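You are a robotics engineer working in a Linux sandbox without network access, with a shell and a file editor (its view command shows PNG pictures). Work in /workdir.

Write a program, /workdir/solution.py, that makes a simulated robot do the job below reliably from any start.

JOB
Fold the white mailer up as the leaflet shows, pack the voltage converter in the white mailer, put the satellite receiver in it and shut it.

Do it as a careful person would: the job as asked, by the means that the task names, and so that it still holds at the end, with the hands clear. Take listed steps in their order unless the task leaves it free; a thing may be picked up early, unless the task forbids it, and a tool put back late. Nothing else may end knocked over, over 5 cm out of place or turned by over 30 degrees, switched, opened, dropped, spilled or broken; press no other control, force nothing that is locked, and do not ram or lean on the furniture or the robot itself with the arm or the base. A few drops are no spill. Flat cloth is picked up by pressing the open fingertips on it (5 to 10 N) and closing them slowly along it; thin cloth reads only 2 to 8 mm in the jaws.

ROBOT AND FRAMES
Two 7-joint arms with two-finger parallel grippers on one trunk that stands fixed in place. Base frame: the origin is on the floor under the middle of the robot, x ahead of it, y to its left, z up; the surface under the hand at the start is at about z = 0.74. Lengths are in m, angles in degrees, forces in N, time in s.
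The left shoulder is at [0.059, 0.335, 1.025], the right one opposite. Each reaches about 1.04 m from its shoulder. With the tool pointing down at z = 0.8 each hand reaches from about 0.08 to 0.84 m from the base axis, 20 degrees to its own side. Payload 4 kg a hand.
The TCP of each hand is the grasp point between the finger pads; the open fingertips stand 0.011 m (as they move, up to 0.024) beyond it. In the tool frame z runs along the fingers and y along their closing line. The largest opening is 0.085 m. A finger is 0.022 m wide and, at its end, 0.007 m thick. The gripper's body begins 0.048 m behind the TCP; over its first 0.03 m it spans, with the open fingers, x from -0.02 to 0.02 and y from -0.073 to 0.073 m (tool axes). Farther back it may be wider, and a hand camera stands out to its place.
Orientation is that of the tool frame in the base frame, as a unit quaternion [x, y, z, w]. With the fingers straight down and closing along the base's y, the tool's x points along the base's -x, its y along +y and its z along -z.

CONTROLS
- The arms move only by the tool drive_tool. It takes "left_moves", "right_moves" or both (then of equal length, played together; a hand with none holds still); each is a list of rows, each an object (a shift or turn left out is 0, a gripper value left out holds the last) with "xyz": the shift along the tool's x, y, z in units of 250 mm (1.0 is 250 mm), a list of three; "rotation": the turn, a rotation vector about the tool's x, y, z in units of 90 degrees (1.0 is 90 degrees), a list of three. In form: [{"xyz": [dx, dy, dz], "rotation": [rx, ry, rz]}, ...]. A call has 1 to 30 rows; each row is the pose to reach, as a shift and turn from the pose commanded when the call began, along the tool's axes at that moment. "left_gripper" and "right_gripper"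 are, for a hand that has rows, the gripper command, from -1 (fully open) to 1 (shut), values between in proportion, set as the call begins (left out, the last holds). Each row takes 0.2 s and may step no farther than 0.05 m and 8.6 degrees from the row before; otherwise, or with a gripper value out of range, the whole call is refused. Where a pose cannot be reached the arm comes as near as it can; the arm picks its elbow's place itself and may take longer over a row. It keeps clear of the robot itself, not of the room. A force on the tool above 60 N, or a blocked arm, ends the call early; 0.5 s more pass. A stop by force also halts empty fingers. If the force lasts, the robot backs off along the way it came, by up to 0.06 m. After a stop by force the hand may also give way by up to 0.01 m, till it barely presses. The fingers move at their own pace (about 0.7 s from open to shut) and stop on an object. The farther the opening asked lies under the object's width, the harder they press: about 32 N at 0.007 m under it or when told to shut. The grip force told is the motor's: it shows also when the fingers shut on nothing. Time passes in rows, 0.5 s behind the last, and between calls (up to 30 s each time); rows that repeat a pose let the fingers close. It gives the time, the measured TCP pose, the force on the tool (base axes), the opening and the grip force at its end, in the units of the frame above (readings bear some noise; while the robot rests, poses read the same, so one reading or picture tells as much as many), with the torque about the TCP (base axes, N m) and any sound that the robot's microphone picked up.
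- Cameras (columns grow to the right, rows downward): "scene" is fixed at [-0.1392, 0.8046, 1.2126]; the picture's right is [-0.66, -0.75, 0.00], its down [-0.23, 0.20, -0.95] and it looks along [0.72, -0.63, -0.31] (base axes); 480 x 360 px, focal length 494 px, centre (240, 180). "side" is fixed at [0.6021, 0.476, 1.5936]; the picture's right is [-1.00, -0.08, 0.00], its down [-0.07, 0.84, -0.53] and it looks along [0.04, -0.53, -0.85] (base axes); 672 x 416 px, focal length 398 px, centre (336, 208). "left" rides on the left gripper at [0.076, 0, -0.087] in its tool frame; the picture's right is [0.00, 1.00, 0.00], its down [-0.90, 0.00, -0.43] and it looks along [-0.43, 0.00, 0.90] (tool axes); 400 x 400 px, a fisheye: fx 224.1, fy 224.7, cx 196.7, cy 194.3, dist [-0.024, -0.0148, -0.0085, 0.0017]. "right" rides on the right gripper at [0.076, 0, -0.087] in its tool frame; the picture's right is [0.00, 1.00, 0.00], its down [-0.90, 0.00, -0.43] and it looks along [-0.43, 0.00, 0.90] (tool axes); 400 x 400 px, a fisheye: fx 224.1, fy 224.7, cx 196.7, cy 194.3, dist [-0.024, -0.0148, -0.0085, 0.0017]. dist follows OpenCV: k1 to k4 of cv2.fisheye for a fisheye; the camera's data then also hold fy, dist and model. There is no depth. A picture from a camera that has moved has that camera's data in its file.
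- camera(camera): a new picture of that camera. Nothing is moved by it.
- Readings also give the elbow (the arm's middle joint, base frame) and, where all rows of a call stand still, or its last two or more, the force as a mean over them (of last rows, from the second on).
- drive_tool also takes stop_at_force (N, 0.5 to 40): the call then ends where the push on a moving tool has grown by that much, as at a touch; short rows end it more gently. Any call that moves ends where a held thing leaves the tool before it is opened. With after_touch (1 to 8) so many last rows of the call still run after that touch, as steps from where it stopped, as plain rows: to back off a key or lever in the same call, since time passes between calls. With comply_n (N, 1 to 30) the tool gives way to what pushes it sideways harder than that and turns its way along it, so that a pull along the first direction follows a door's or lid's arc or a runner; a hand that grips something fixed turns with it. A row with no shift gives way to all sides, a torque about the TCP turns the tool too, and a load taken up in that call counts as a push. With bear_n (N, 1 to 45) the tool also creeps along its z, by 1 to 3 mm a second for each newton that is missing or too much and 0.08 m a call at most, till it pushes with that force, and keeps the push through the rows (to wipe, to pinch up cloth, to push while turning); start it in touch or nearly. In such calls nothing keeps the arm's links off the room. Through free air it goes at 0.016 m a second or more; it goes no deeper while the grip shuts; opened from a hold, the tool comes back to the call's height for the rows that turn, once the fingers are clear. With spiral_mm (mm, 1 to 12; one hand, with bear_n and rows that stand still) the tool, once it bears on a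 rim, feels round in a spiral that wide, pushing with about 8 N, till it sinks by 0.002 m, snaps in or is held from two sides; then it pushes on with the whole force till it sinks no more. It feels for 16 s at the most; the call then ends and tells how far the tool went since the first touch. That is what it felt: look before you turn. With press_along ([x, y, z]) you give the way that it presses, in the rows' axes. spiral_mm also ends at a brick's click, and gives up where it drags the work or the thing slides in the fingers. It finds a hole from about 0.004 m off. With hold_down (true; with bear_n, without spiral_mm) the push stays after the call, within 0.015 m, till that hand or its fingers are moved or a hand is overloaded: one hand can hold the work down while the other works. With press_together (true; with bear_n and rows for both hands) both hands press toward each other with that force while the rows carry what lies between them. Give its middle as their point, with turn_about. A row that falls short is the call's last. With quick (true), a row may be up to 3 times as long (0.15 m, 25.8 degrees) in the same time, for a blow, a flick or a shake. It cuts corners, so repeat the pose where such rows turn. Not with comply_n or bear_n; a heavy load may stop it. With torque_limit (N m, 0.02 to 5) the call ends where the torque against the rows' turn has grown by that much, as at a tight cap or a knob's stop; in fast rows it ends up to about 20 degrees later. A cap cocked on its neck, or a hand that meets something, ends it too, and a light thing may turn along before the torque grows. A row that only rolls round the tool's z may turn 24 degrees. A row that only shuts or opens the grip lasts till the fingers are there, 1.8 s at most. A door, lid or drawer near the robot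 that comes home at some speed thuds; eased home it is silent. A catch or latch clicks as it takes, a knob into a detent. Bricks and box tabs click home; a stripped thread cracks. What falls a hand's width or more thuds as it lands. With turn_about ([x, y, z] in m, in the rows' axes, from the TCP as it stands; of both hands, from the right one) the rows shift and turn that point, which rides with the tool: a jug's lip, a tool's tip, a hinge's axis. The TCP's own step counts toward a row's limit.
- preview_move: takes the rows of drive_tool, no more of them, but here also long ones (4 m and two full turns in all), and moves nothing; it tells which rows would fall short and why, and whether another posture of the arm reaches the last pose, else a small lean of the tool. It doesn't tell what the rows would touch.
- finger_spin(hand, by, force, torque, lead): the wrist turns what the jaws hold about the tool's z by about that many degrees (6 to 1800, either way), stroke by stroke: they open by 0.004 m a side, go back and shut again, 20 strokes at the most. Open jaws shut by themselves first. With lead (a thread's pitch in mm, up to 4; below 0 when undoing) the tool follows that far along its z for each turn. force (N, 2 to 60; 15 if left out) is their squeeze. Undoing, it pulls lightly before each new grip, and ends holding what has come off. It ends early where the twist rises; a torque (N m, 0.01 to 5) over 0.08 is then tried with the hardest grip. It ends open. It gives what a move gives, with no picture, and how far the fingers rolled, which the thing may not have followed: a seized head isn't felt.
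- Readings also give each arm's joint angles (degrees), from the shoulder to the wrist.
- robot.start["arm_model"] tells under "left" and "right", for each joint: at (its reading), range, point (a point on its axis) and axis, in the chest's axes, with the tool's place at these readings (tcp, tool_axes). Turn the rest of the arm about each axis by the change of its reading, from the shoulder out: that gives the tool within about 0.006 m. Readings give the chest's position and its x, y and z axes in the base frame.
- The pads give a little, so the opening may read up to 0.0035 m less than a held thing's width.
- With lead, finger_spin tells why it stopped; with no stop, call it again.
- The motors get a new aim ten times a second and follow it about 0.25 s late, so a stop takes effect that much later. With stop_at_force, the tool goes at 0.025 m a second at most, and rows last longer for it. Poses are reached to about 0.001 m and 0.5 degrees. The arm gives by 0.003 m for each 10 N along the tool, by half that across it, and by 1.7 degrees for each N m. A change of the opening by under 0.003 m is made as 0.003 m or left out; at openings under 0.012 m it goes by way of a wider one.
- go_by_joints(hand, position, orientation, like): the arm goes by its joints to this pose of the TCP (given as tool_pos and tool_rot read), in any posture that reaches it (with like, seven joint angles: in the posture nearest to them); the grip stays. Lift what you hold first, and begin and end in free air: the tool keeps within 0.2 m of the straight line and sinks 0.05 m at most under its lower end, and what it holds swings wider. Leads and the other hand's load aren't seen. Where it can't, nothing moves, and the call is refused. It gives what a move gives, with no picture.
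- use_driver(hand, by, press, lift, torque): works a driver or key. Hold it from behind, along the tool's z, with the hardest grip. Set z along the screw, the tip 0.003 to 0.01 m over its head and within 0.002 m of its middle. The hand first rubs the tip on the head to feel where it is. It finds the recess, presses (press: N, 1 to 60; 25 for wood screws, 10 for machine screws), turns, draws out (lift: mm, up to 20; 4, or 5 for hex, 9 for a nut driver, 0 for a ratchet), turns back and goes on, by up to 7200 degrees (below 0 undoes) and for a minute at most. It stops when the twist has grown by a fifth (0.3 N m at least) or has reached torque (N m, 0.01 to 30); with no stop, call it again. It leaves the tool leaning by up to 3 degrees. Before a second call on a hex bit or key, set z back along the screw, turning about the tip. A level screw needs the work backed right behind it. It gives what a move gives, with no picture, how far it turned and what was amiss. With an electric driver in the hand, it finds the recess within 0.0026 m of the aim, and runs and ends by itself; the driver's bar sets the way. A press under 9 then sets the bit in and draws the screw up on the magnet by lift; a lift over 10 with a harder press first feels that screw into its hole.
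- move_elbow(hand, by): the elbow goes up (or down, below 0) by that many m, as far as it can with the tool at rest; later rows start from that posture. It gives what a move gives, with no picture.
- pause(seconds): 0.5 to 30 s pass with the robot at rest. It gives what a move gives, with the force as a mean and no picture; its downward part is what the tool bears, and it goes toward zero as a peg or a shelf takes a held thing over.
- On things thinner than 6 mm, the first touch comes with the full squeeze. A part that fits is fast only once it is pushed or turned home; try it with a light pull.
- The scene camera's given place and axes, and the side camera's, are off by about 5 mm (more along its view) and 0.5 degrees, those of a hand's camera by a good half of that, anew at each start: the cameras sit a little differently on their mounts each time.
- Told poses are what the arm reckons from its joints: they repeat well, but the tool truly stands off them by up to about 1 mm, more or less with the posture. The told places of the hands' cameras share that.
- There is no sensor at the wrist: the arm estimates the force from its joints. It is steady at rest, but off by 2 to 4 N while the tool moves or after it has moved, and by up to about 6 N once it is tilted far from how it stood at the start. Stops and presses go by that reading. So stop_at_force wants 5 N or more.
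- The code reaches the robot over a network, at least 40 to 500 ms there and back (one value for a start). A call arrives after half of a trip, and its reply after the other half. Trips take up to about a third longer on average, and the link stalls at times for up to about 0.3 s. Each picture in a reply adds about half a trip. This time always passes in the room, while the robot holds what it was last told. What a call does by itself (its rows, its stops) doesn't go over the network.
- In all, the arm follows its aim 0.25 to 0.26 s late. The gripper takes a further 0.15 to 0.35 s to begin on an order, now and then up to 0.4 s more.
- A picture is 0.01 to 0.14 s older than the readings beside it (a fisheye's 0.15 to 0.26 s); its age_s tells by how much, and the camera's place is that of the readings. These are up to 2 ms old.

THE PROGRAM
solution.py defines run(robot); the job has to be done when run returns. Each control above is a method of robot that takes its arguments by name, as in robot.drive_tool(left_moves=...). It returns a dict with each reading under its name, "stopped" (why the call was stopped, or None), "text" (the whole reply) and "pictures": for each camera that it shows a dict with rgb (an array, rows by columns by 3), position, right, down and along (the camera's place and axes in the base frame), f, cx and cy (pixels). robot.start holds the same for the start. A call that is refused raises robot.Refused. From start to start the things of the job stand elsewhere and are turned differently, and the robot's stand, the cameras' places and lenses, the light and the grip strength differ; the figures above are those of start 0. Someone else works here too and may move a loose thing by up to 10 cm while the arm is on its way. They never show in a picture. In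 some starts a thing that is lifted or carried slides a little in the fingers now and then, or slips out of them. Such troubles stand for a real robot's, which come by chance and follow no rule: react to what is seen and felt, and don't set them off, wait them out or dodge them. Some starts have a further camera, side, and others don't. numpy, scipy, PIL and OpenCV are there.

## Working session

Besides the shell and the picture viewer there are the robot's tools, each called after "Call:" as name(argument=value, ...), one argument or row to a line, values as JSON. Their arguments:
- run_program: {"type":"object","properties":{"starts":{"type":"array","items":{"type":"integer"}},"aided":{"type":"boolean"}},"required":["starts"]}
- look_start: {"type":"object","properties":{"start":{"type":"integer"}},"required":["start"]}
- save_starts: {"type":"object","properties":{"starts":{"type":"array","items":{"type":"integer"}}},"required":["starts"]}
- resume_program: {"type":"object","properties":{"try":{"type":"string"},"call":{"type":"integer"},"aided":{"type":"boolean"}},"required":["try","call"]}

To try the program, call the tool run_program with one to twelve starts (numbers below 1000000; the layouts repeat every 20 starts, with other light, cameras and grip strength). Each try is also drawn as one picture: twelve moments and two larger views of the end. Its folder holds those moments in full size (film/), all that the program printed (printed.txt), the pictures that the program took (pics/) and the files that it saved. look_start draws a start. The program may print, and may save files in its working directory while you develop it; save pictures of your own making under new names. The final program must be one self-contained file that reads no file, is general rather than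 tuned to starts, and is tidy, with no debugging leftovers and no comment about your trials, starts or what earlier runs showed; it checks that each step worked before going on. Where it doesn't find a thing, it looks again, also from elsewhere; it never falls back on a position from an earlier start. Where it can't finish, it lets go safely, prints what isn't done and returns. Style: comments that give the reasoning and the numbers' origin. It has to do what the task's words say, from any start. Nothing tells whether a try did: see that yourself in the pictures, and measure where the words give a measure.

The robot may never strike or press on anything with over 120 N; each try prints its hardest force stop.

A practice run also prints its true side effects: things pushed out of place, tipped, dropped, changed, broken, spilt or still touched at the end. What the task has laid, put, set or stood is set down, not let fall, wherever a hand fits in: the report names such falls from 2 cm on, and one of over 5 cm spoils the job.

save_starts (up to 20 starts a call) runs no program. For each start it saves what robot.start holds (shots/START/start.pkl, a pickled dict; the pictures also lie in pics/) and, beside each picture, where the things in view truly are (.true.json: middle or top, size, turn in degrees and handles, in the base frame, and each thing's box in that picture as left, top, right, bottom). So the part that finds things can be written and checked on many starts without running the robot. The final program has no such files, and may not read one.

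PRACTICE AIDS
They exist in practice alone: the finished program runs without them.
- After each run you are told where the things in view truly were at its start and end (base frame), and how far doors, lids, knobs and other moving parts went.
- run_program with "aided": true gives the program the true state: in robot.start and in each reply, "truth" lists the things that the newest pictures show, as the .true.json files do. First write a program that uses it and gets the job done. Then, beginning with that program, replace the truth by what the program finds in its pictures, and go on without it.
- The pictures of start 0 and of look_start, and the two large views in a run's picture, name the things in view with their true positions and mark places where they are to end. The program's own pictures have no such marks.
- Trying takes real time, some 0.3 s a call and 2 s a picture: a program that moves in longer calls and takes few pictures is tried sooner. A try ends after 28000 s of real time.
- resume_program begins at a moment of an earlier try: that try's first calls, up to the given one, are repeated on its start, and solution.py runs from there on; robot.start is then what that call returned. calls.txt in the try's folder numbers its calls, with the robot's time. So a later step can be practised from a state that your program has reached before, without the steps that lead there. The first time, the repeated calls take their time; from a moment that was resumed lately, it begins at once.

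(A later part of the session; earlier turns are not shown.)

```bash
cd /workdir; cat src/e_fold.py
```

```text
def home(hand):
    """Clear of the mailer, with the camera on it."""
    return hand.at(100, 35, 245, roll=5)


def aside(hand):
    return hand.at(230, -20, 200, fwd=10, roll=30)


def go_home(*hands):
    for hand in hands:
        hand.fly(home(hand))
    hands[0].go()


def press(hand, newtons, gap, stiffness=2.4):
    """From gap mm above a surface, sinks the aim till the arm's give makes this force."""
    start, depth = hand.last, 0.6 * newtons / stiffness
    hand.lift(-gap, 10).lift(-depth, 4).go()
    for _ in range(3):
        if hand.load > newtons - 4:
            return
        hand.lift(-min((newtons - hand.load) / stiffness, 9), 4).go()
    if hand.load < newtons - 10:
        raise Upset('nothing bears the hand')


def hold_flat(hand, u, v, out):
    """Pins the card to the table with the outer edge of the shut fingers."""
    tip = SHUT + [0, -7.5, 0]
    hand.grip(0).fly(hand.at(u + 10, v, 90, out, tip=tip), hand.at(u, v, 25, out, tip=tip)).go()
    press(hand, 45, 22)


def let_go(hand, z=90):
    """Takes a holding hand straight up."""
    hand.lift(15, 8)
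    hand.lift(z - hand.rig.box.local(hand.last[0])[2] + 24, 40)


def hook(hand, edge, normal, hinge_normal, radius, top, push, **tool):
    """Starts a flat panel up: a pad pushes against its edge and rises, taking it along by friction."""
    edge, normal, hinge_normal = (np.array([*q, 0.0]) for q in (edge, normal, hinge_normal))
    tip, sunk = tool['tip'], -1.2 * Z

    def plan(points, step=40):
        return hand.plan([hand.at(*q, **tool) for q in points], step)

    hand.fly(hand.at(*edge + 7 * normal + 40 * Z, **tool)).go()
    for attempt in range(3):
        plan([edge + 7 * normal + z * Z for z in (20, 10, 5, 2.5, 1, 0)] + [edge + 6 * normal + sunk] * 2)
        plan([edge - d * normal + sunk for d in [*np.arange(-4, push, 2), push]] + [edge - push * normal]).go()
        aimed = -push
        for _ in range(3):
            lag = (hand.where(tip) - edge) @ normal - aimed
            if abs(lag - push) < 1:
                break
            aimed -= push - lag
            plan([edge + aimed * normal + sunk, edge + aimed * normal]).go()
        else:
            raise Upset('no edge was felt')
        note(hand, f'hook lag={lag:.1f} aimed={aimed:.1f}', tip)
        if attempt == 0:
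            edge = edge + (aimed + lag) * normal
        r = radius - 0.7 * push

        def arc(z):
            return edge - push * normal - hinge_normal * (r - np.sqrt(r * r - z * z)) + z * Z

        plan([arc(z) for z in [*range(1, 13), 14, 16]]).go()
        lag = (hand.where(tip) - arc(16)) @ hinge_normal
        note(hand, f'hook16 lag={lag:.1f}', tip)
        if lag > 2.5:
            height = r * sind(top)
            plan([arc(z) for z in [*range(18, 30, 2), *np.arange(30, height, 4), height]])
            low = arc(r * sind(top * 0.3))
            plan([arc(r * sind(top * 0.75)), arc(r * sind(top * 0.5)), low, low + 13 * normal], 15)
            return edge
    raise Upset('the edge slips off the pad')


def front_wall(rig):
    hand, u, length = rig.right, 30, 60.5
    tool = dict(fwd=3, roll=90, tip=fingertip(85, -1))
    hand.grip(85).fly(hand.at(u + 60, -125, 120, **tool))
    hinge = hook(hand, (u, -114.5), (0, -1), (0, -1), length, 32, 7, **tool)[1] + length

    def behind(a):
        if a < 90:
            return hand.at(u, hinge - (length - 3.5) * cosd(a), length * sind(a) - 12, **tool)
        r = length - 12
        return hand.at(u, hinge + 1 - r * cosd(a) - 1.5 * sind(a), 2.5 + r * sind(a) - 1.5 * cosd(a), **tool)

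    hand.plan([hand.at(u, hinge - length - 8, 4, **tool)] + [behind(a) for a in range(14, 141, 6)], 10).go()
    note(hand, 'front fold', tool['tip'])
    hand.plan([behind(a) for a in range(140, 60, -12)] + [hand.at(u, -95, z, **tool) for z in (50, 100)], 20).go()
    rig.angles['front'] = 68


def back_wall(rig, top, start=None):
    hand, radius = rig.right, 150
    tool = dict(fwd=-3, roll=90, tip=fingertip(85, 1))

    def at(a, r, drop):
        return hand.at(114, 54 + r * cosd(a), r * sind(a) - drop, **tool)

    def behind(a):
        return at(a, radius - 0.5, 14) if a < 90 else at(a, radius - 14, 0)

    hand.grip(85)
    if start is None:
        hand.fly(hand.at(130, 150, 130, yaw=-19, **tool))
        hook(hand, (108, 204.5), (sind(19), cosd(19)), (0, 1), radius + 0.5, 42, 4.5, yaw=-19, **tool)
        hand.plan([at(8, radius + 10, 14)])
        start = 8
    else:
        hand.fly(at(start - 12, radius, -70)).go()
        hand.plan([at(start - 12, radius, 14)], 20)
        start -= 8
    hand.plan([behind(a) for a in [*range(start, top, 5), top]], 15).go()
    note(hand, 'back fold', tool['tip'])
    low = top / 2 - 12
    hand.plan([behind(a) for a in np.arange(top, low, -8)] + [at(low, radius, 14), at(low, radius, -56)], 25).go()
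    rig.angles['back'] = 0.55 * top - 13


EAR_PATHS = {
    'back': [(158, 75, 80, 18, 18), (160, 88, 40, 19, 18), (154, 97, 24, 22, 18), (142, 98, 20, 26, 18),
             (141, 80, 21, 28, 18), (140, 70, 23, 28, 18), (136, 57, 27, 28, 17), (129, 45, 29, 28, 15),
             (120, 35, 30, 26, 12), (110, 28, 32, 23, 10), (99, 25, 34, 20, 8), (87, 27, 37, 17, 6),
             (75, 33, 39, 15, 4), (63, 42, 35, 15, 4), (54, 53, 29, 15, 4)],
    'front': [(130, -106, 80, 0, -6), (130, -106, 35, 0, -6), (131, -90, 32, 0, -5), (132, -75, 29, 0, -2),
              (131, -58, 28, 0, 2), (127, -45, 29, 0, 3), (120, -35, 30, 0, 4), (110, -28, 32, 0, 5),
              (99, -25, 34, 0, 6), (87, -27, 37, 2, 6), (76, -32, 39, 3, 6), (64, -41, 35, 4, 6), (55, -51, 30, 4, 6)],
}


def ear(hand, wall):
    keys = EAR_PATHS[wall]
    path = [hand.at(*key) for key in keys]
    if wall == 'back':
        hand.fly(hand.at(165, 30, 170, 10, 10))
    hand.grip(0).fly(path[0]).go()
    hand.plan(path[1:4], 10).go()
    hand.plan(path[4:-4], 10).plan(path[-4:], 8).go()
    note(hand, 'ear top')
    u, v, _, out, fwd = keys[-6]
    hand.plan(path[-2:-7:-1] + [hand.at(u + 8, v, 90, out, fwd)], 20).go()
    hand.rig.angles.update({f'{hand.name} {wall} ear': 87, wall: 56})


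def raise_side(hand):
    width = 60
    tip = fingertip(width, -1)
    hand.grip(width).fly(hand.at(226, 0, 120, 4, tip=tip))
    hook(hand, (219, 0), (1, 0), (1, 0), 85, 35, 5.5, out=4, tip=tip + [0, 0, 0.5])

    def behind(a):
        r, out = np.interp(a, [5, 20, 35, 70], [120, 113, 110, 108]), np.interp(a, [5, 30, 70], [8, 12, 15])
        return 93.4 + r * cosd(a) - 9 * sind(out), 1.5 + r * sind(a) - 9 * cosd(out), out, min(8, a / 7)

    def plan(keys, step):
        return hand.plan([hand.at(u, 0, z, out, fwd, tip=tip) for u, z, out, fwd in keys], step)

    over = [(110, 102, 17, 8), (95, 104, 20, 8), (78, 102, 23, 8), (62, 95, 25, 8), (53, 85, 25, 8)]
    plan([(226, 3, 8, 0)] + [behind(a) for a in [*range(5, 27, 3), *range(30, 71, 5)]], 12)
    plan(over, 8).go()
    note(hand, 'side over', tip)
    plan(over[::-1] + [(140, 92, 15, 8), (165, 88, 10, 8)], 12)
    plan([(165, 135, 10, 8)], 25).go()
    hand.rig.angles.update({hand.name + ' outer': 46, hand.name + ' top': 22})


def hold_ears(hand):
    def at(z, width, fwd=0, v=0, u=90):
        return hand.at(u, v, z, fwd=fwd, roll=90, tip=fingertip(width))

    hand.grip(85).fly(at(100, 85, v=2)).go()
    hand.plan([at(70, 85, v=2), at(62, 85, v=2), at(57, 85, v=2)], 15).go()
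    note(hand, 'ears touch', fingertip(85))
    for width, z in ((60, 57), (40, 55)):
        hand.grip(width).plan([at(z, width)] * 2).go()
        note(hand, 'ears', fingertip(width))
    hand.grip(20).plan([at(51, 20, 4, 2), at(48, 20, 8, 4, 88), at(45, 20, 10, 5, 88), at(43, 20, 10, 5, 88)]).go()
    note(hand, 'ears', fingertip(20))
    hand.rig.angles.update(front=88, back=88)


def roll_side(hand):
    def plan(keys, width, step=40):
        return hand.plan([hand.at(u, 0, z, out, 8, tip=fingertip(width, 1)) for u, z, out in keys], step)

    hand.grip(50)
    plan([(170, 135, 5), (170, 85, 5)], 50, 20)
    plan([(150, 88, 5), (125, 100, 5), (105, 105, 10), (85, 105, 17), (66, 99, 25), (55, 86, 30), (52, 74, 30)], 50, 8)
    plan([(51, 62, 24), (49, 48, 14), (48, 34, 0)], 50, 6).go()
    note(hand, 'rolled', fingertip(50, 1))
    for width, keys in ((35, [(62, 26)] * 3), (24.5, [(71, 21)] * 3), (13, [(73, 21), (76, 22), (79, 24), (81, 26), (82.5, 27)])):
        hand.grip(width)
        plan([(u, z, 0) for u, z in keys], width).go()
        note(hand, 'squeeze', fingertip(width, 1))


WALL = 90.3


def latch_side(hand):
    rig = hand.rig

    def at(v, z, fwd):
        return hand.at(WALL, v, z, fwd=fwd)

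    rig.clicks = 0
    hand.grip(17).plan([at(0, 26, 8)] * 2 + [at(10, 28, 20)], 10).go()
    note(hand, 'lean1')
    hand.plan([at(25, 33, 35), at(37, 36, 45)], 10).go()
    note(hand, 'lean2')
    hand.plan([at(37, 27, 45)], 5).go()
    note(hand, 'lean')
    for attempt in range(3):
        hand.grip(0).wait(4).go()
        note(hand, 'shut')
        hand.plan([at(37, 12, 45)], 3).go()
        for _ in range(5):
            note(hand, f'press clicks={rig.clicks}')
            limit = 44 if rig.clicks >= 2 else 51
            if hand.load > limit - 2:
                break
            hand.lift(-min((limit - hand.load) / 2.2, 6), 2).go()
        hand.wait(5).plan([at(37, 22, 45)], 5).go()
        note(hand, f'eased clicks={rig.clicks}')
        if rig.clicks >= 2:
            break
        hand.grip(16).plan([at(37, 33, 45)] * 3 + [at(37, 27, 45)]).go()
    else:
        raise Upset('the tabs do not click')
    rig.angles.update({f'{hand.name} {part}': 90 for part in ('outer', 'top', 'inner', 'front ear', 'back ear')},
                      front=89, back=89.5)
    hand.grip(25).plan([at(37, 26, 45)] * 2 + [at(35, 36, 45), at(25, 38, 35)], 12)


def pinch_wall(hand, v, z, fwd, depth, goal=None):
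    """Holds the box by a finished side wall, slides it to goal and presses it on the table."""
    rig = hand.rig
    hand.plan([hand.at(WALL, v, z, fwd=fwd)], 20).go()
    hand.grip(0).wait(1).go()
    note(hand, 'pinch')
    if not 7 < hand.width < 12:
        raise Upset('the wall is not between the fingers')
    if goal:
        hand.plan([hand.at(WALL, v, z, fwd=fwd, place=rig.box.toward(goal, k / 4)) for k in range(1, 5)], 15)
        rig.box = goal
    hand.lift(-depth, 3).go()
    note(hand, 'pinch')


def take_wall(hand, goal=None):
    hand.grip(35).fly(hand.at(WALL, -40, 125, fwd=22)).go()
    hand.plan([hand.at(WALL, -20, 68, fwd=22)], 30)
    pinch_wall(hand, -10, 42, 22, 6, goal)


def leave_wall(hand, depth):
    hand.lift(depth, 4).go()
    hand.grip(28).wait(3).plan([hand.at(WALL, -20, 68, fwd=22), hand.at(WALL, -40, 125, fwd=22)], 30).go()


WING_PATH = [(180, -10, 160, 10, 10, 30), (172, 78, 130, 14, 0, 15), (124, 78, 110, 28, 0), (120, 66.5, 106, 30, 0),
             (121.5, 51.5, 106, 30, 3), (116.6, 35, 106, 30, 6), (104.5, 22, 106, 28, 10), (91, 16, 106, 25, 15),
             (72, 16, 108, 20, 22), (54.5, 25.5, 110, 15, 28), (46.5, 36.5, 110, 12, 30), (44.5, 44, 110, 12, 30),
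             (44, 49, 110, 12, 30)]


def wing(hand):
    path = [hand.at(*key) for key in WING_PATH]
    hand.grip(0).fly(path[0]).go()
    hand.plan(path[1:3], 30).go()
    hand.plan(path[3:], 8).wait(4).go()
    note(hand, 'wing top')
    hand.plan(path[-2:-7:-1] + [hand.at(110, -5, 125, 25, 15), hand.at(130, -30, 150, 15, 15)], 15).go()
    hand.rig.angles[hand.name + ' wing'] = 97


def on_flap(lid, flap, r):
    """(v, z) on the tuck flap's outer face, r mm from its hinge, with lid and flap at these angles."""
    a = lid + flap
    return 54 - 104.5 * sind(lid) - r * sind(a) + 1.5 * cosd(a), 62.5 + 104.5 * cosd(lid) + r * cosd(a) + 1.5 * sind(a)


def tuck_flap(rig):
    hand = rig.right
    hand.grip(0).fly(hand.at(110, -30, 240, 10, 10), hand.at(0, 40, 250, 10, 10)).go()
    hand.plan([hand.at(0, 58, 226, 10, 10)], 15).plan([hand.at(0, 58, 220, 10, 10)], 2)
    for lid, flap in ((3, 8), (6, 17), (5, 30), (4, 50), (3, 70), (2, 90), (0, 110)):
        hand.plan([hand.at(0, *on_flap(lid, flap, 54.5), 10, 15 if flap < 100 else 25)], 6)
    hand.go()
    note(hand, 'flap')
    hand.plan([hand.at(0, -25, 170, 10, 20), hand.at(0, -25, 220, 10, 20)], 15).go()
    rig.angles['flap'] = 60


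def shut_lid(rig):
    hand, stop = rig.right, rig.left

    def behind(u, v, z):
        return stop.at(u, v, z, 50, -15, 180, 20)

    def front_finger(lid, flap, fwd, above=0):
        v, z = on_flap(lid, flap, 30)
        return hand.at(0, v, z + above, fwd=fwd, roll=90, tip=fingertip(40, -1))

    def rear_finger(lid, fwd, width=55, r=64):
        return hand.at(0, 54 - r * sind(lid) + 1.5 * cosd(lid), 62.5 + r * cosd(lid) + 1.5 * sind(lid),
                       fwd=fwd, roll=90, tip=fingertip(width, 1))

    stop.grip(0).fly(stop.at(190, 0, 140, 25, 10, 60), behind(150, 110, 90), behind(60, 95, 55))
    hand.grip(40).fly(hand.at(60, -10, 250, roll=60), front_finger(0, 60, -15, 45)).go()
    stop.plan([behind(10, 73, 35)], 25).plan([behind(10, 66.3, 35)], 3)
    hand.plan([front_finger(0, 60, -15, 5)], 10).wait(3)
    hand.plan([front_finger(*key) for key in ((0, 90, -15), (0, 116, -15), (15, 119, -15), (30, 119, -15),
                                              (45, 119, 0), (60, 119, 14), (65, 119, 19), (70, 119, 24))], 8).go()
    note(hand, 'tucked')
    hand.grip(55).plan([rear_finger(70, 24, 40), rear_finger(72, 18), rear_finger(74, 12)])
    hand.plan([rear_finger(80, 0), rear_finger(85, -5), rear_finger(97, -5)], 4).go()
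    note(hand, 'lid down')
    hand.lift(100)
    stop.plan([behind(20, 85, 45), behind(150, 110, 110)], 30).go()
    rig.angles.update(lid=91, flap=88)


def drag(rig, goal):
    """Slides the blank with a fingertip of each hand on its outer walls."""
    start, corner = rig.box, SHUT + [11, -7.6, 0]

    def at(hand, place, z):
        return hand.at(140, 0, z, 10, 10, yaw=-hand.side * wrap(place.yaw + 90), tip=corner, place=place)

    for hand in rig.hands:
        hand.grip(0).fly(at(hand, start, 110), at(hand, start, 25))
    rig.play()
    n = 1 + int(max(np.linalg.norm(start.local(goal.origin)) / 12, abs(wrap(goal.yaw - start.yaw)) / 3))
    for hand in rig.hands:
        hand.plan([at(hand, start, 6)], 10).plan([at(hand, start, -1)], 3)
    rig.play()
    note(rig.left, 'drag'), note(rig.right, 'drag')
    for hand in rig.hands:
        hand.plan([at(hand, start.toward(goal, k / n), -1) for k in range(1, n + 1)]).wait(1)
        hand.plan([at(hand, goal, 8)], 4).plan([at(hand, goal, 80)])
    rig.play()
    rig.box = goal
```

```bash
cd /workdir; cat src/f_job.py src/z_dev.py; cat rs.py b1.py lg.sh vt.py ed.py
```

```text
POSTURES = {'left': [-10, 10, -30, 110, 15, 45, 135], 'right': [20, 10, -25, 100, 30, 50, 100]}


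def locate(rig, *hands):
    views = [rig.view(hand) for hand in hands]
    rig.box, support = fit_place(views, rig.box, rig.angles)
    return views


def survey(rig):
    for hand in rig.hands:
        hand.go_like(hand.at(170, 50, 290, fwd=28, roll=20, place=SQUARE), POSTURES[hand.name])
    views = [rig.view(hand) for hand in rig.hands]
    guess = rough_place(views[0], SQUARE, folded({}), 250, range(-180, 180, 6))
    rig.box, support = fit_place(views[:1], guess, {})
    rig.ground = Ground(views, rig.box)
    note(None, f'survey {support}')


def calibrate(rig):
    views = []
    for key in ((130, -10, 200, 0, 0, 170), (150, 60, 170, 0, 0, 90), (150, -20, 200, 0, 10, 10)):
        for hand in rig.hands:
            hand.fly(hand.at(*key))
        rig.play()
        views += [rig.view(hand) for hand in rig.hands]
    guess = rough_place(views[0], rig.box, folded({}), 120, range(-30, 31, 6))
    rig.box, rig.mounts, spread, bias = fit_mounts(views, guess, rig.mounts)
    note(None, f'calibrated {spread:.2f} {bias:.2f} {[np.round(m, 2).tolist() for m in rig.mounts.values()]}')


def bring(rig, goal):
    note(None, f'goal {goal.x:.3f} {goal.y:.3f}')
    for _ in range(3):
        if rig.box.near(goal, 14, 3):
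            break
        drag(rig, rig.box.toward(goal, 1.1))
        go_home(*rig.hands)
        views = [rig.view(hand) for hand in rig.hands]
        rig.box = rough_place(views[0], rig.box, folded(rig.angles), 60, range(-18, 19, 3))
        locate(rig, *rig.hands)


def run(robot):
    rig = Rig(robot)
    left, right = rig.hands
    survey(rig)
    band, middle = (245, -60, 60), (150, -60, 295)
    bring(rig, rig.ground.spot(band, middle, (150, -140, 0)))
    calibrate(rig)

    hold_flat(left, 25, 30, 35)
    locate(rig, right)
    front_wall(rig)
    let_go(left)
    go_home(left, right)
    locate(rig, left, right)
    bring(rig, rig.ground.spot(band, middle))

    hold_flat(left, 20, -25, 35)
    locate(rig, right)
    back_wall(rig, 100)
    let_go(left)
    hold_flat(left, 190, -10, 20)
    back_wall(rig, 146, 48)
    let_go(left)
    go_home(left, right)
    locate(rig, left, right)
    bring(rig, rig.ground.spot(band, (150, -60, 200)))
    rig.x = rig.ground.spot((150, -60, 200)).x

    for hand, u, out in ((right, 20, 35), (left, 40, 10)):
        holder = rig.other(hand)
        hold_flat(holder, u, 0, out)
        locate(rig, hand)
        ear(hand, 'back')
        ear(hand, 'front')
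        let_go(holder, 110)
        go_home(left, right)
        locate(rig, left, right)

    hold_flat(left, 40, 0, 10)
    locate(rig, right)
    raise_side(right)
    let_go(left, 110)
    hold_ears(left)
    roll_side(right)
    latch_side(right)
    let_go(left, 110)
    pinch_wall(right, 0, 30, 10, 8, rig.square(0.03))
    go_home(left)
    locate(rig, left)
    raise_side(left)
    roll_side(left)
    latch_side(left)
    left.plan([left.at(WALL, 5, 70, fwd=30), left.at(WALL, -30, 125, fwd=20)], 25).go()
    leave_wall(right, 8)
    go_home(left, right)
    locate(rig, left, right)

    pack(rig, 'voltage converter', -37, 13)
    pack(rig, 'satellite receiver', 36, -12)
    right.go_like(home(right), [20, 30, -20, 85, 15, 65, 130])
    go_home(left)
    locate(rig, left, right)

    take_wall(right, rig.square(0.03))
    locate(rig, left)
    wing(left)
    left.fly(aside(left))
    leave_wall(right, 6)
    go_home(left, right)
    locate(rig, left, right)
    take_wall(left, rig.square(0.14))
    go_home(right)
    locate(rig, right)
    wing(right)
    tuck_flap(rig)
    right.fly(aside(right))
    left.lift(6, 4).go()
    pinch_wall(left, -10, 42, 22, 0, rig.square(0.07))
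    leave_wall(left, 0)
    go_home(left, right)
    locate(rig, left, right)
    shut_lid(rig)
    left.fly(left.at(190, 0, 160, 25, 10, 60))
    go_home(left, right)
    locate(rig, left, right)


Rig.square = lambda rig, y: Place(rig.x, y, -90)


def elbow_in(hand, pose):
    """Joint angles like those that reach this pose with the elbow leaning inward."""
    (x, y, _), R = pose
    heading = np.degrees(np.arctan2(y + 0.335, x - 0.12))
    return [heading + 20, 35, 30, 100, -12, 45, 190 - hand.bearing(R) - heading]


def find_device(rig, name):
    hand = rig.right
    for x, y in ((0.52, -0.24), (0.66, -0.24), (0.42, -0.24)):
        spot = Place(x, y, -90)
        pose = hand.at(0, 0, 280, roll=30, place=spot)
        hand.go_like(pose, elbow_in(hand, pose))
        thing = spot_devices(rig.view(hand), spot, 330, 30).get(name)
        if thing:
            return thing
    raise Upset(f'the {name} is not to be seen')


def facing(thing):
    return Place(thing.x, thing.y, wrap(thing.yaw + 185, 180) - 185)


def pack(rig, name, u, tilt):
    hand, width = rig.right, DEVICES[name][1]
    tip = fingertip(width)
    hand.grip(width + 22).fly(hand.at(230, -20, 240, roll=30)).go()
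    thing = facing(find_device(rig, name))
    pose = hand.at(0, 30, 120, fwd=10, tip=tip, place=thing)
    hand.go_like(pose, elbow_in(hand, pose))
    thing = facing(spot_devices(rig.view(hand), thing, 150, 30)[name])
    note(None, 'device ' + dev_err(name, thing))
    hand.plan([hand.at(0, 0, z, fwd=10, tip=tip, place=thing) for z in (60, 18)], 30).go()
    hand.grip(0).wait(1).go()
    note(hand, 'gripped')
    hand.plan([hand.at(0, 0, 55, fwd=10, tip=tip, place=thing)], 20).go()
    hand.fly(hand.at(190, -15, 55, fwd=10, tip=tip)).go()
    note(hand, 'carried ' + dev_err(name, Place(*hand.pose[0][:2], -90)))
    rig.view(hand)
    locate(rig, rig.left)
    rig.left.fly(aside(rig.left)).go()

    def at(part, v, z):
        p, R = hand.at(u * part, v, z, fwd=10, tip=tip)
        R = rig.box.axes @ rot(Y, tilt) @ rig.box.axes.T @ R
        return rig.box.base([u * part, v, z]) - R @ tip / 1000, R

    z = 9 + width / 2 * sind(abs(tilt))
    hand.plan([hand.at(180, -12, 92, fwd=10, tip=tip), hand.at(100, -12, 92, fwd=10, tip=tip), at(0.6, -8, 92)])
    hand.plan([at(0.7, -2, 60), at(1, 3, 35), at(1, 3, z + 4), at(1, 3, z)], 20).go()
    note(hand, 'set', tip)
    hand.grip(width + 5).wait(2).go()
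    hand.plan([at(0.95, 3, 35), at(0.7, -2, 60), at(0.6, -8, 110), hand.at(120, -30, 160, fwd=10, tip=tip)], 30).go()
    rig.left.fly(home(rig.left))


# ---------------------------------------------------------------- development only
import builtins, pickle, os, time, traceback
_log = open('log.txt', 'w')
def print(*a, **k): builtins.print(*a, file=_log, flush=True)
DEV = {'truth': {}, 'n': 0, 'views': 0, 'el': 0}
def _see(reply):
    for t in reply.get('truth') or []: DEV['truth'][t['name']] = dict(t, n=DEV['n'])
_REF = {'front wall': (0, -54), 'back wall': (0, 54), 'right outer wall': (93.4, 0), 'left outer wall': (-93.4, 0)}
_FLAT = {'front wall': (0, -84.3), 'back wall': (0, 84.5), 'lid': (0, 167), 'tuck flap': (0, 246.7)}
for _n, _s in (('right', 1), ('left', -1)):
    _FLAT.update({_n + ' outer wall': (_s * 123.8, 0), _n + ' wall top': (_s * 157.6, 0), _n + ' inner wall': (_s * 191, 0)})
def truebox():
    a = []; b = []; y0 = None
    for t in DEV['truth'].values():
        if t['n'] != DEV['n']: continue
        n = t['name'][13:]
        if t['name'] == 'white mailer': a.append((0, 0)); b.append(t['centre'][:2]); y0 = t['yaw']
        if n in _REF: a.append(_REF[n]); b.append(t['pivot'][:2])
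        if n in _FLAT and abs(t['centre'][2] - 0.7415) < 0.0015: a.append(_FLAT[n]); b.append(t['centre'][:2])
    if not a or (len(a) < 3 and y0 is None): return None
    a = np.array(a) / 1000; b = np.array(b); A = a - a.mean(0); B = b - b.mean(0)
    y = np.degrees(np.arctan2((A[:, 0] * B[:, 1] - A[:, 1] * B[:, 0]).sum(), (A * B).sum())) if len(a) > 2 else y0
    return Place(*(b.mean(0) - rot(Z, y)[:2, :2] @ a.mean(0)), y)
def _err(B):
    T = truebox()
    return '' if T is None else f"d=({B.local(T.origin)[0]:.1f},{B.local(T.origin)[1]:.1f},{wrap(T.yaw - B.yaw):.1f})"
_shown = {}
def _angles():
    out = []
    for t in DEV['truth'].values():
        if 'now' in t and abs(t['now'] - _shown.get(t['name'], 0)) > 2.5:
            _shown[t['name']] = t['now']; out.append(''.join(w[0] for w in t['name'].split()[2:]).upper() + f"={t['now']:.0f}")
    m = DEV['truth'].get('white mailer')
    if m and m['tilt']: out.append(f"tilt{m['tilt']}")
    return ' '.join(out)
def note(hand, text, tip=SHUT):
    rig = DEV['rig']; s = f"[{DEV['n']}] {rig.reply['time_s']:.0f}s {text}"
    if hand:
        f = rig.box.axes.T @ hand.reading('ft_force') * [hand.side, 1, 1]
        s += f" {hand.name[0].upper()}({','.join(f'{x:.1f}' for x in hand.where(tip))}) F({','.join(f'{x:.0f}' for x in f)}) w{hand.width:.1f} o{rig.other(hand).load:.0f}"
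    print(s, _err(rig.box), _angles())
_call, _view, _locate, _run, _init, _true = Rig.call, Rig.view, locate, run, Rig.__init__, Rig.true_up
def call(self, control, **k):
    before = {n: np.array(t['centre']) for n, t in DEV['truth'].items() if n in ('white mailer', *DEVICES)}
    _call(self, control, **k); DEV['n'] += 1; _see(self.reply); r = self.reply
    for n, c in before.items():
        d = np.linalg.norm(np.array(DEV['truth'][n]['centre']) - c)
        if d > 0.008 and min(np.linalg.norm(h.pose[0] - DEV['truth'][n]['centre']) for h in self.hands) > (0.27 if n == 'white mailer' else 0.05) or d > 0.025 and n == 'white mailer':
            print(f"  MOVED [{DEV['n']}] {n} {c} -> {DEV['truth'][n]['centre']} {DEV['truth'][n]['yaw']} hands {r['left_tool_pos']} {r['right_tool_pos']}")
    if r['stopped']: print(f"  STOP [{DEV['n']}]", r['stopped'][:160], r['left_ft_force'], r['right_ft_force'])
    for l in r['text'].split('\n'):
        if 'out of reach' in l or 'short by' in l or l.startswith('heard'): print(f"  > [{DEV['n']}]", l[:200], *([r['left_joint angles'], r['right_joint angles']] if 'heard' not in l else []))
    if r['right_elbow'][1] < min(-0.37, DEV['el'] - 0.005) and DEV['n'] > 2: DEV['el'] = r['right_elbow'][1]; print(f"  ELBOW [{DEV['n']}]", r['right_elbow'])
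    if control != 'drive_tool' and VERBOSE: print(f"  {control} [{DEV['n']}] {r['time_s']}", np.round(r['left_joint angles']).tolist(), np.round(r['right_joint angles']).tolist(), r['right_elbow'])
    pickle.dump(dict(box=(self.box.x, self.box.y, self.box.yaw), angles=self.angles, mounts=[self.mounts[h] for h in self.hands], aims=[h.aim for h in self.hands], q=[r['left_joint angles'], r['right_joint angles']], F=[r['left_ft_force'], r['right_ft_force']], n=DEV['n']), DEV['trace']); DEV['trace'].flush()
def view(self, hand):
    class Spy:
        def camera(_, **k):
            r = robot.camera(**k); DEV['n'] += 1; _see(r); return r
    robot, self.robot = self.robot, Spy()
    try: v = _view(self, hand)
    finally: self.robot = robot
    T = truebox()
    pickle.dump(dict(picture=v.picture, mount=self.mounts[hand], hand=hand.name, box=(self.box.x, self.box.y, self.box.yaw), angles=dict(self.angles), true=T and (T.x, T.y, T.yaw), truth=DEV['truth'], n=DEV['n']), open(f"view{DEV['views']:02d}.pkl", 'wb'))
    DEV['views'] += 1
    return v
def true_up(self, hands):
    for h in hands:
        e = np.linalg.norm(h.pose[0] - h.aim[0]) * 1000, np.degrees(np.linalg.norm(turn_between(h.pose[1], h.aim[1])))
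        if e[0] > 2 or e[1] > 0.85: print(f"  OFF [{DEV['n']}] {h.name} {e[0]:.1f} mm {e[1]:.1f} deg")
    _true(self, hands)
def init(self, robot):
    _init(self, robot); DEV['rig'] = self; DEV['trace'] = open('trace.pkl', 'wb'); _see(robot.start)
Rig.call, Rig.view, Rig.__init__, Rig.true_up = call, view, init, true_up
def locate(rig, *hands):
    old = rig.box; r = _locate(rig, *hands)
    note(None, f"look{DEV['views'] - 1} {''.join(h.name[0] for h in hands)} before {_err(old)} after")
    T = truebox()
    if USE_TRUTH and T and not rig.box.near(T, 2, 1): rig.box = T; print('  (truth taken)')
    return r
def dev_err(name, P):
    t = DEV['truth'][name]; q = P.local(np.array(t['centre']))
    return f"e=({q[0]:.0f},{q[1]:.0f},{q[2]:.0f},{wrap(t['yaw'] - 90 - P.yaw, 180):.0f})"
def run(robot):
    try: _run(robot)
    except Exception: print(traceback.format_exc()[-700:])
    note(None, 'END')
USE_TRUTH = True
VERBOSE = False
# usage: python rs.py RUN N body.py  -> solution.py that resumes with the state after call N and runs body(rig)
import sys,pickle,subprocess,numpy as np
run,N,body=sys.argv[1],int(sys.argv[2]),sys.argv[3]
f=open(f'runs/{run}/trace.pkl','rb'); T=[]
try:
    while 1: T.append(pickle.load(f))
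except EOFError: pass
t=next((t for t in T if t['n']>N),T[-1])
try: model=pickle.load(open(f'runs/{run}/model.pkl','rb'))
except Exception: model=pickle.load(open('shots/4/start.pkl','rb'))['arm_model']
s=f'''
def _run(robot):
    DEV['n']={N}
    robot.start.setdefault('arm_model',{model!r})
    rig=Rig(robot); rig.box=Place(*{tuple(map(float,t['box']))}); rig.angles={ {k:float(v) for k,v in t['angles'].items()} }
    for h,m,a in zip(rig.hands,{[m.tolist() for m in t['mounts']]},{[[a.tolist() for a in x] for x in t['aims']]}):
        rig.mounts[h]=np.array(m); h.aim=np.array(a[0]),np.array(a[1])
    body(rig)
'''
open('/tmp/extra.py','w').write(s+open(body).read()); subprocess.run(['./mk.sh','/tmp/extra.py'])
def ang(*names): return ' '.join(f"{n}={DEV['truth'].get('white mailer '+n,{}).get('now')}" for n in names)
def body(rig):
    hand=rig.right; tool=dict(fwd=-3, roll=90, tip=fingertip(85, 1),yaw=-19); tip=tool['tip']
    q=rig.box.local(hand.aim[0]+hand.aim[1]@tip/1000); print(q)
    r=150.5-0.7*4.5; base=q+[0,r-np.sqrt(r*r-256),-16]
    arc=lambda z: base-Y*(r-np.sqrt(r*r-z*z))+z*Z
    zs=[*range(18,30,2),*np.arange(30,98.6,4),98.6,73.9,52.8,32.1]
    for i in range(0,len(zs),3):
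        hand.plan([hand.at(*arc(z),**tool) for z in zs[i:i+3]],15).go(); z=zs[i:i+3][-1]
        note(hand,f"z={z} lag={np.round(hand.where(tip)-arc(z),1)} "+ang('back wall','lid','right lid wing'),tip)
#!/bin/bash
# lg.sh RUN pattern
grep -E "$2" /workdir/runs/$1/log.txt | sed -E 's/the commanded pose is now the measured one//; s/approached as far as the arm can//; s/ d=\(/ (/g' | cut -c1-${3:-170}
import sys,pickle,glob,numpy as np,cv2
exec(''.join(open(f).read() for f in sorted(glob.glob('/workdir/src/[a-y]_*.py'))))
from tools_common import project
def lv(run,i):
    d=pickle.load(open(f'/workdir/runs/{run}/view{i:02d}.pkl','rb'))
    v=View(d['picture'],d['mount'],d['hand']); d['B']=Place(*d['box']); d['T']=d['true'] and Place(*d['true']); v.gauge(d['B']); return v,d
def pix(v,P):
    p=dict(v.picture); p.update(position=v.eye,right=v.axes[:,0],down=v.axes[:,1],along=v.axes[:,2]); return project(p,np.asarray(P))
def draw(v,place=None,angles=None,k=2,pts=None):
    im=cv2.resize(np.uint8(v.rgb),None,fx=k,fy=k,interpolation=cv2.INTER_CUBIC)
    if place:
        for n,(c,_) in folded(angles).items():
            for i in range(len(c)):
                q=(pix(v,place.base(np.linspace(c[i-1],c[i],12)))+0.5)*k-0.5
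                cv2.polylines(im,[np.int32(q*16)],False,(255,0,0),1,cv2.LINE_AA,4)
    if pts is not None:
        for q in (pix(v,pts)+0.5)*k-0.5: cv2.circle(im,tuple(np.int32(q)),2,(0,255,0),-1)
    return im
def sheet(ims,name,cols=3):
    while len(ims)%cols: ims.append(ims[0]*0)
    cv2.imwrite('/workdir/v/'+name,cv2.cvtColor(np.vstack([np.hstack(ims[i:i+cols]) for i in range(0,len(ims),cols)]),cv2.COLOR_RGB2BGR))
if __name__=='__main__':
    ims=[]
    for i in sys.argv[2:]:
        v,d=lv(sys.argv[1],int(i)); P=d['T'] or d['B']
        r=find_edges(v,P,folded(d['angles']),4)[0]
        ims.append(draw(v,P,d['angles'],1.5,v.eye+r@v.axes.T))
    sheet(ims,'a.png',min(3,len(ims)))
def sub(f,*pairs):
    s=open('/workdir/src/'+f).read()
    for a,b in zip(pairs[::2],pairs[1::2]):
        assert s.count(a)==1,(f,a,s.count(a)); s=s.replace(a,b)
    open('/workdir/src/'+f,'w').write(s)
```

```bash
cd /workdir; ls runs | tail -30; ls runs/064* ; cat t25.py; cat t24.py; cat tools_common.py | head -40; nproc
```

```text
041_start4
042_start4
043_start4
044_start4
045_start4
046_start4
047_start4
048_start4
049_start4
050_start4
051_start4
052_start4
053_start4
054_start4
055_start4
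056_start4
057_start4
058_start4
059_start4
060_start4
061_start4
062_start4
063_start13
063_start4
064_start23
064_start26
064_start27
064_start30
065_start23
066_start23
runs/064_start23:
calls.txt
film
film.png
log.txt
pics
printed.txt
solution.py
trace.pkl
view00.pkl
view01.pkl
view02.pkl
view03.pkl
view04.pkl
view05.pkl
view06.pkl
view07.pkl
view08.pkl
view09.pkl
view10.pkl
view11.pkl
view12.pkl
view13.pkl
view14.pkl
view15.pkl
view16.pkl
view17.pkl
view18.pkl
view19.pkl
view20.pkl
view21.pkl
view22.pkl
view23.pkl
view24.pkl
view25.pkl
view26.pkl
view27.pkl
view28.pkl

runs/064_start26:
calls.txt
film
film.png
log.txt
pics
printed.txt
solution.py
trace.pkl
view00.pkl
view01.pkl
view02.pkl
view03.pkl
view04.pkl
view05.pkl
view06.pkl
view07.pkl
view08.pkl
view09.pkl
view10.pkl
view11.pkl
view12.pkl
view13.pkl
view14.pkl
view15.pkl
view16.pkl
view17.pkl
view18.pkl
view19.pkl
view20.pkl
view21.pkl
view22.pkl
view23.pkl
view24.pkl
view25.pkl
view26.pkl
view27.pkl
view28.pkl
view29.pkl
view30.pkl
view31.pkl
view32.pkl
view33.pkl
view34.pkl
view35.pkl
view36.pkl
view37.pkl
view38.pkl
view39.pkl
view40.pkl
view41.pkl
view42.pkl
view43.pkl
view44.pkl
view45.pkl
view46.pkl
view47.pkl
view48.pkl
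view49.pkl
view50.pkl
view51.pkl
view52.pkl
view53.pkl

runs/064_start27:
calls.txt
film
film.png
log.txt
pics
printed.txt
solution.py
trace.pkl
view00.pkl
view01.pkl
view02.pkl
view03.pkl
view04.pkl
view05.pkl
view06.pkl
view07.pkl
view08.pkl
view09.pkl
view10.pkl
view11.pkl
view12.pkl
view13.pkl
view14.pkl
view15.pkl
view16.pkl
view17.pkl
view18.pkl
view19.pkl
view20.pkl
view21.pkl
view22.pkl
view23.pkl
view24.pkl
view25.pkl
view26.pkl
view27.pkl
view28.pkl
view29.pkl
view30.pkl
view31.pkl
view32.pkl
view33.pkl
view34.pkl
view35.pkl
view36.pkl
view37.pkl
view38.pkl
view39.pkl
view40.pkl
view41.pkl
view42.pkl
view43.pkl
view44.pkl
view45.pkl
view46.pkl
view47.pkl
view48.pkl
view49.pkl
view50.pkl
view51.pkl
view52.pkl
view53.pkl

runs/064_start30:
calls.txt
film
film.png
log.txt
pics
printed.txt
solution.py
trace.pkl
view00.pkl
view01.pkl
view02.pkl
view03.pkl
view04.pkl
view05.pkl
view06.pkl
view07.pkl
view08.pkl
view09.pkl
view10.pkl
view11.pkl
view12.pkl
view13.pkl
view14.pkl
view15.pkl
view16.pkl
view17.pkl
view18.pkl
view19.pkl
view20.pkl
view21.pkl
view22.pkl
view23.pkl
view24.pkl
from vt import *
import os
def loadall(run):
    return [lv(run,i) for i in range(len(glob.glob(f'runs/{run}/view*.pkl')))]
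if __name__=='__main__':
  for run in ('064_start26','064_start27','064_start23','064_start30'):
    V=loadall(run)
    k=next(i for i,(v,d) in enumerate(V) if np.any(d['mount']))
    cal=V[k-6:k]; P,m,sp,bias=fit_mounts([v for v,d in cal],cal[0][1]['B'],{'left':np.zeros(6),'right':np.zeros(6)})
    print(run,'spread %.2f bias %.2f'%(sp,bias),np.round(m['left'],2),np.round(m['right'],2))
    s=''
    for i,(v,d) in enumerate(V):
        if i<k or not d['T'] or np.abs(d['B'].local(v.eye)[:2]).max()>125: continue
        if run[-2:] in('23','30') and i>k+1: break
        v.eye,v.axes=v.camera(m[d['hand']])
        Q,sup=fit_place([v],d['T'].shifted(4,-4,1),d['angles']); e=Q.local(d['T'].origin)
        s+=f"{i}{d['hand'][0]}({e[0]:.1f},{e[1]:.1f},{wrap(d['T'].yaw-Q.yaw):.1f}){sup} "
    print(s)
from vt import *
from tools_common import load,truth
import time
def test(tag,v,t,top=30):
    DBG.clear(); f=spot_devices(v,SQUARE.shifted(300,80),330,top); s=tag
    for P,n,pr,bl,wh in DBG:
        m=[k for k in DEVICES if k in t and np.hypot(*(P.origin[:2]-t[k]['centre'][:2]))<0.02]
        s+=f" | {m[0][0]+'%.0f/%.0f'%(1000*np.hypot(*(P.origin[:2]-t[m[0]]['centre'][:2])),wrap(P.yaw+90-t[m[0]]['yaw'],180)) if m else 'FALSE(%.2f,%.2f)'%(P.x,P.y)} n{n} p{pr:.2f} b{bl:.2f} w{wh:.2f}"
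    print(s)
if __name__=='__main__':
  for run,i in (('063_start4',28),('063_start4',29),('063_start4',33),('063_start13',28),('063_start13',29),('063_start4',39),('063_start4',37)):
    v,d=lv(run,i); test(f'{run}/{i}',v,d['truth'],30 if i<35 else 21)
  for s in range(20):
    v=View(load(s)['pictures']['right'],np.zeros(6)); v.gauge(SQUARE); test(str(s),v,truth(s))
import pickle, json, glob, numpy as np, cv2
def load(s):
    return pickle.load(open(f'/workdir/shots/{s}/start.pkl','rb'))
def truth(s):
    d={}
    for f in glob.glob(f'/workdir/shots/{s}/pics/*.true.json'):
        for t in json.load(open(f))['things']:
            d[t['name']]=t
    return d
def save(name,rgb):
    cv2.imwrite('/workdir/v/'+name, cv2.cvtColor(rgb,cv2.COLOR_RGB2BGR))
def project(p,P):
    d=P-np.asarray(p['position'])
    x=d@np.asarray(p['right']); y=d@np.asarray(p['down']); z=d@np.asarray(p['along'])
    if p.get('model')=='fisheye':
        r=np.hypot(x,y); th=np.arctan2(r,z); k=p['dist']
        td=th*(1+k[0]*th**2+k[1]*th**4+k[2]*th**6+k[3]*th**8)
        s=td/np.maximum(r,1e-9)
        return np.stack([p['cx']+p['f']*x*s,p['cy']+p['fy']*y*s],-1)
    return np.stack([p['cx']+p['f']*x/z,p['cy']+p['f']*y/z],-1)
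def ray(p,u,v):
    if p.get('model')=='fisheye':
        x=(u-p['cx'])/p['f']; y=(v-p['cy'])/p['fy']; td=np.hypot(x,y); th=td; k=p['dist']
        for _ in range(20):
            th=td/(1+k[0]*th**2+k[1]*th**4+k[2]*th**6+k[3]*th**8)
        s=np.sin(th)/max(td,1e-9); d=np.array([x*s,y*s,np.cos(th)])
    else:
        d=np.array([(u-p['cx'])/p['f'],(v-p['cy'])/p['f'],1])
    return d[0]*np.asarray(p['right'])+d[1]*np.asarray(p['down'])+d[2]*np.asarray(p['along'])
def onplane(p,u,v,z=0.74):
    d=ray(p,u,v); o=np.asarray(p['position']); return o+d*(z-o[2])/d[2]
def loadpic(path):
    p=json.load(open(path+'.json')); p['rgb']=cv2.cvtColor(cv2.imread(path+'.png'),cv2.COLOR_BGR2RGB); return p
2
```

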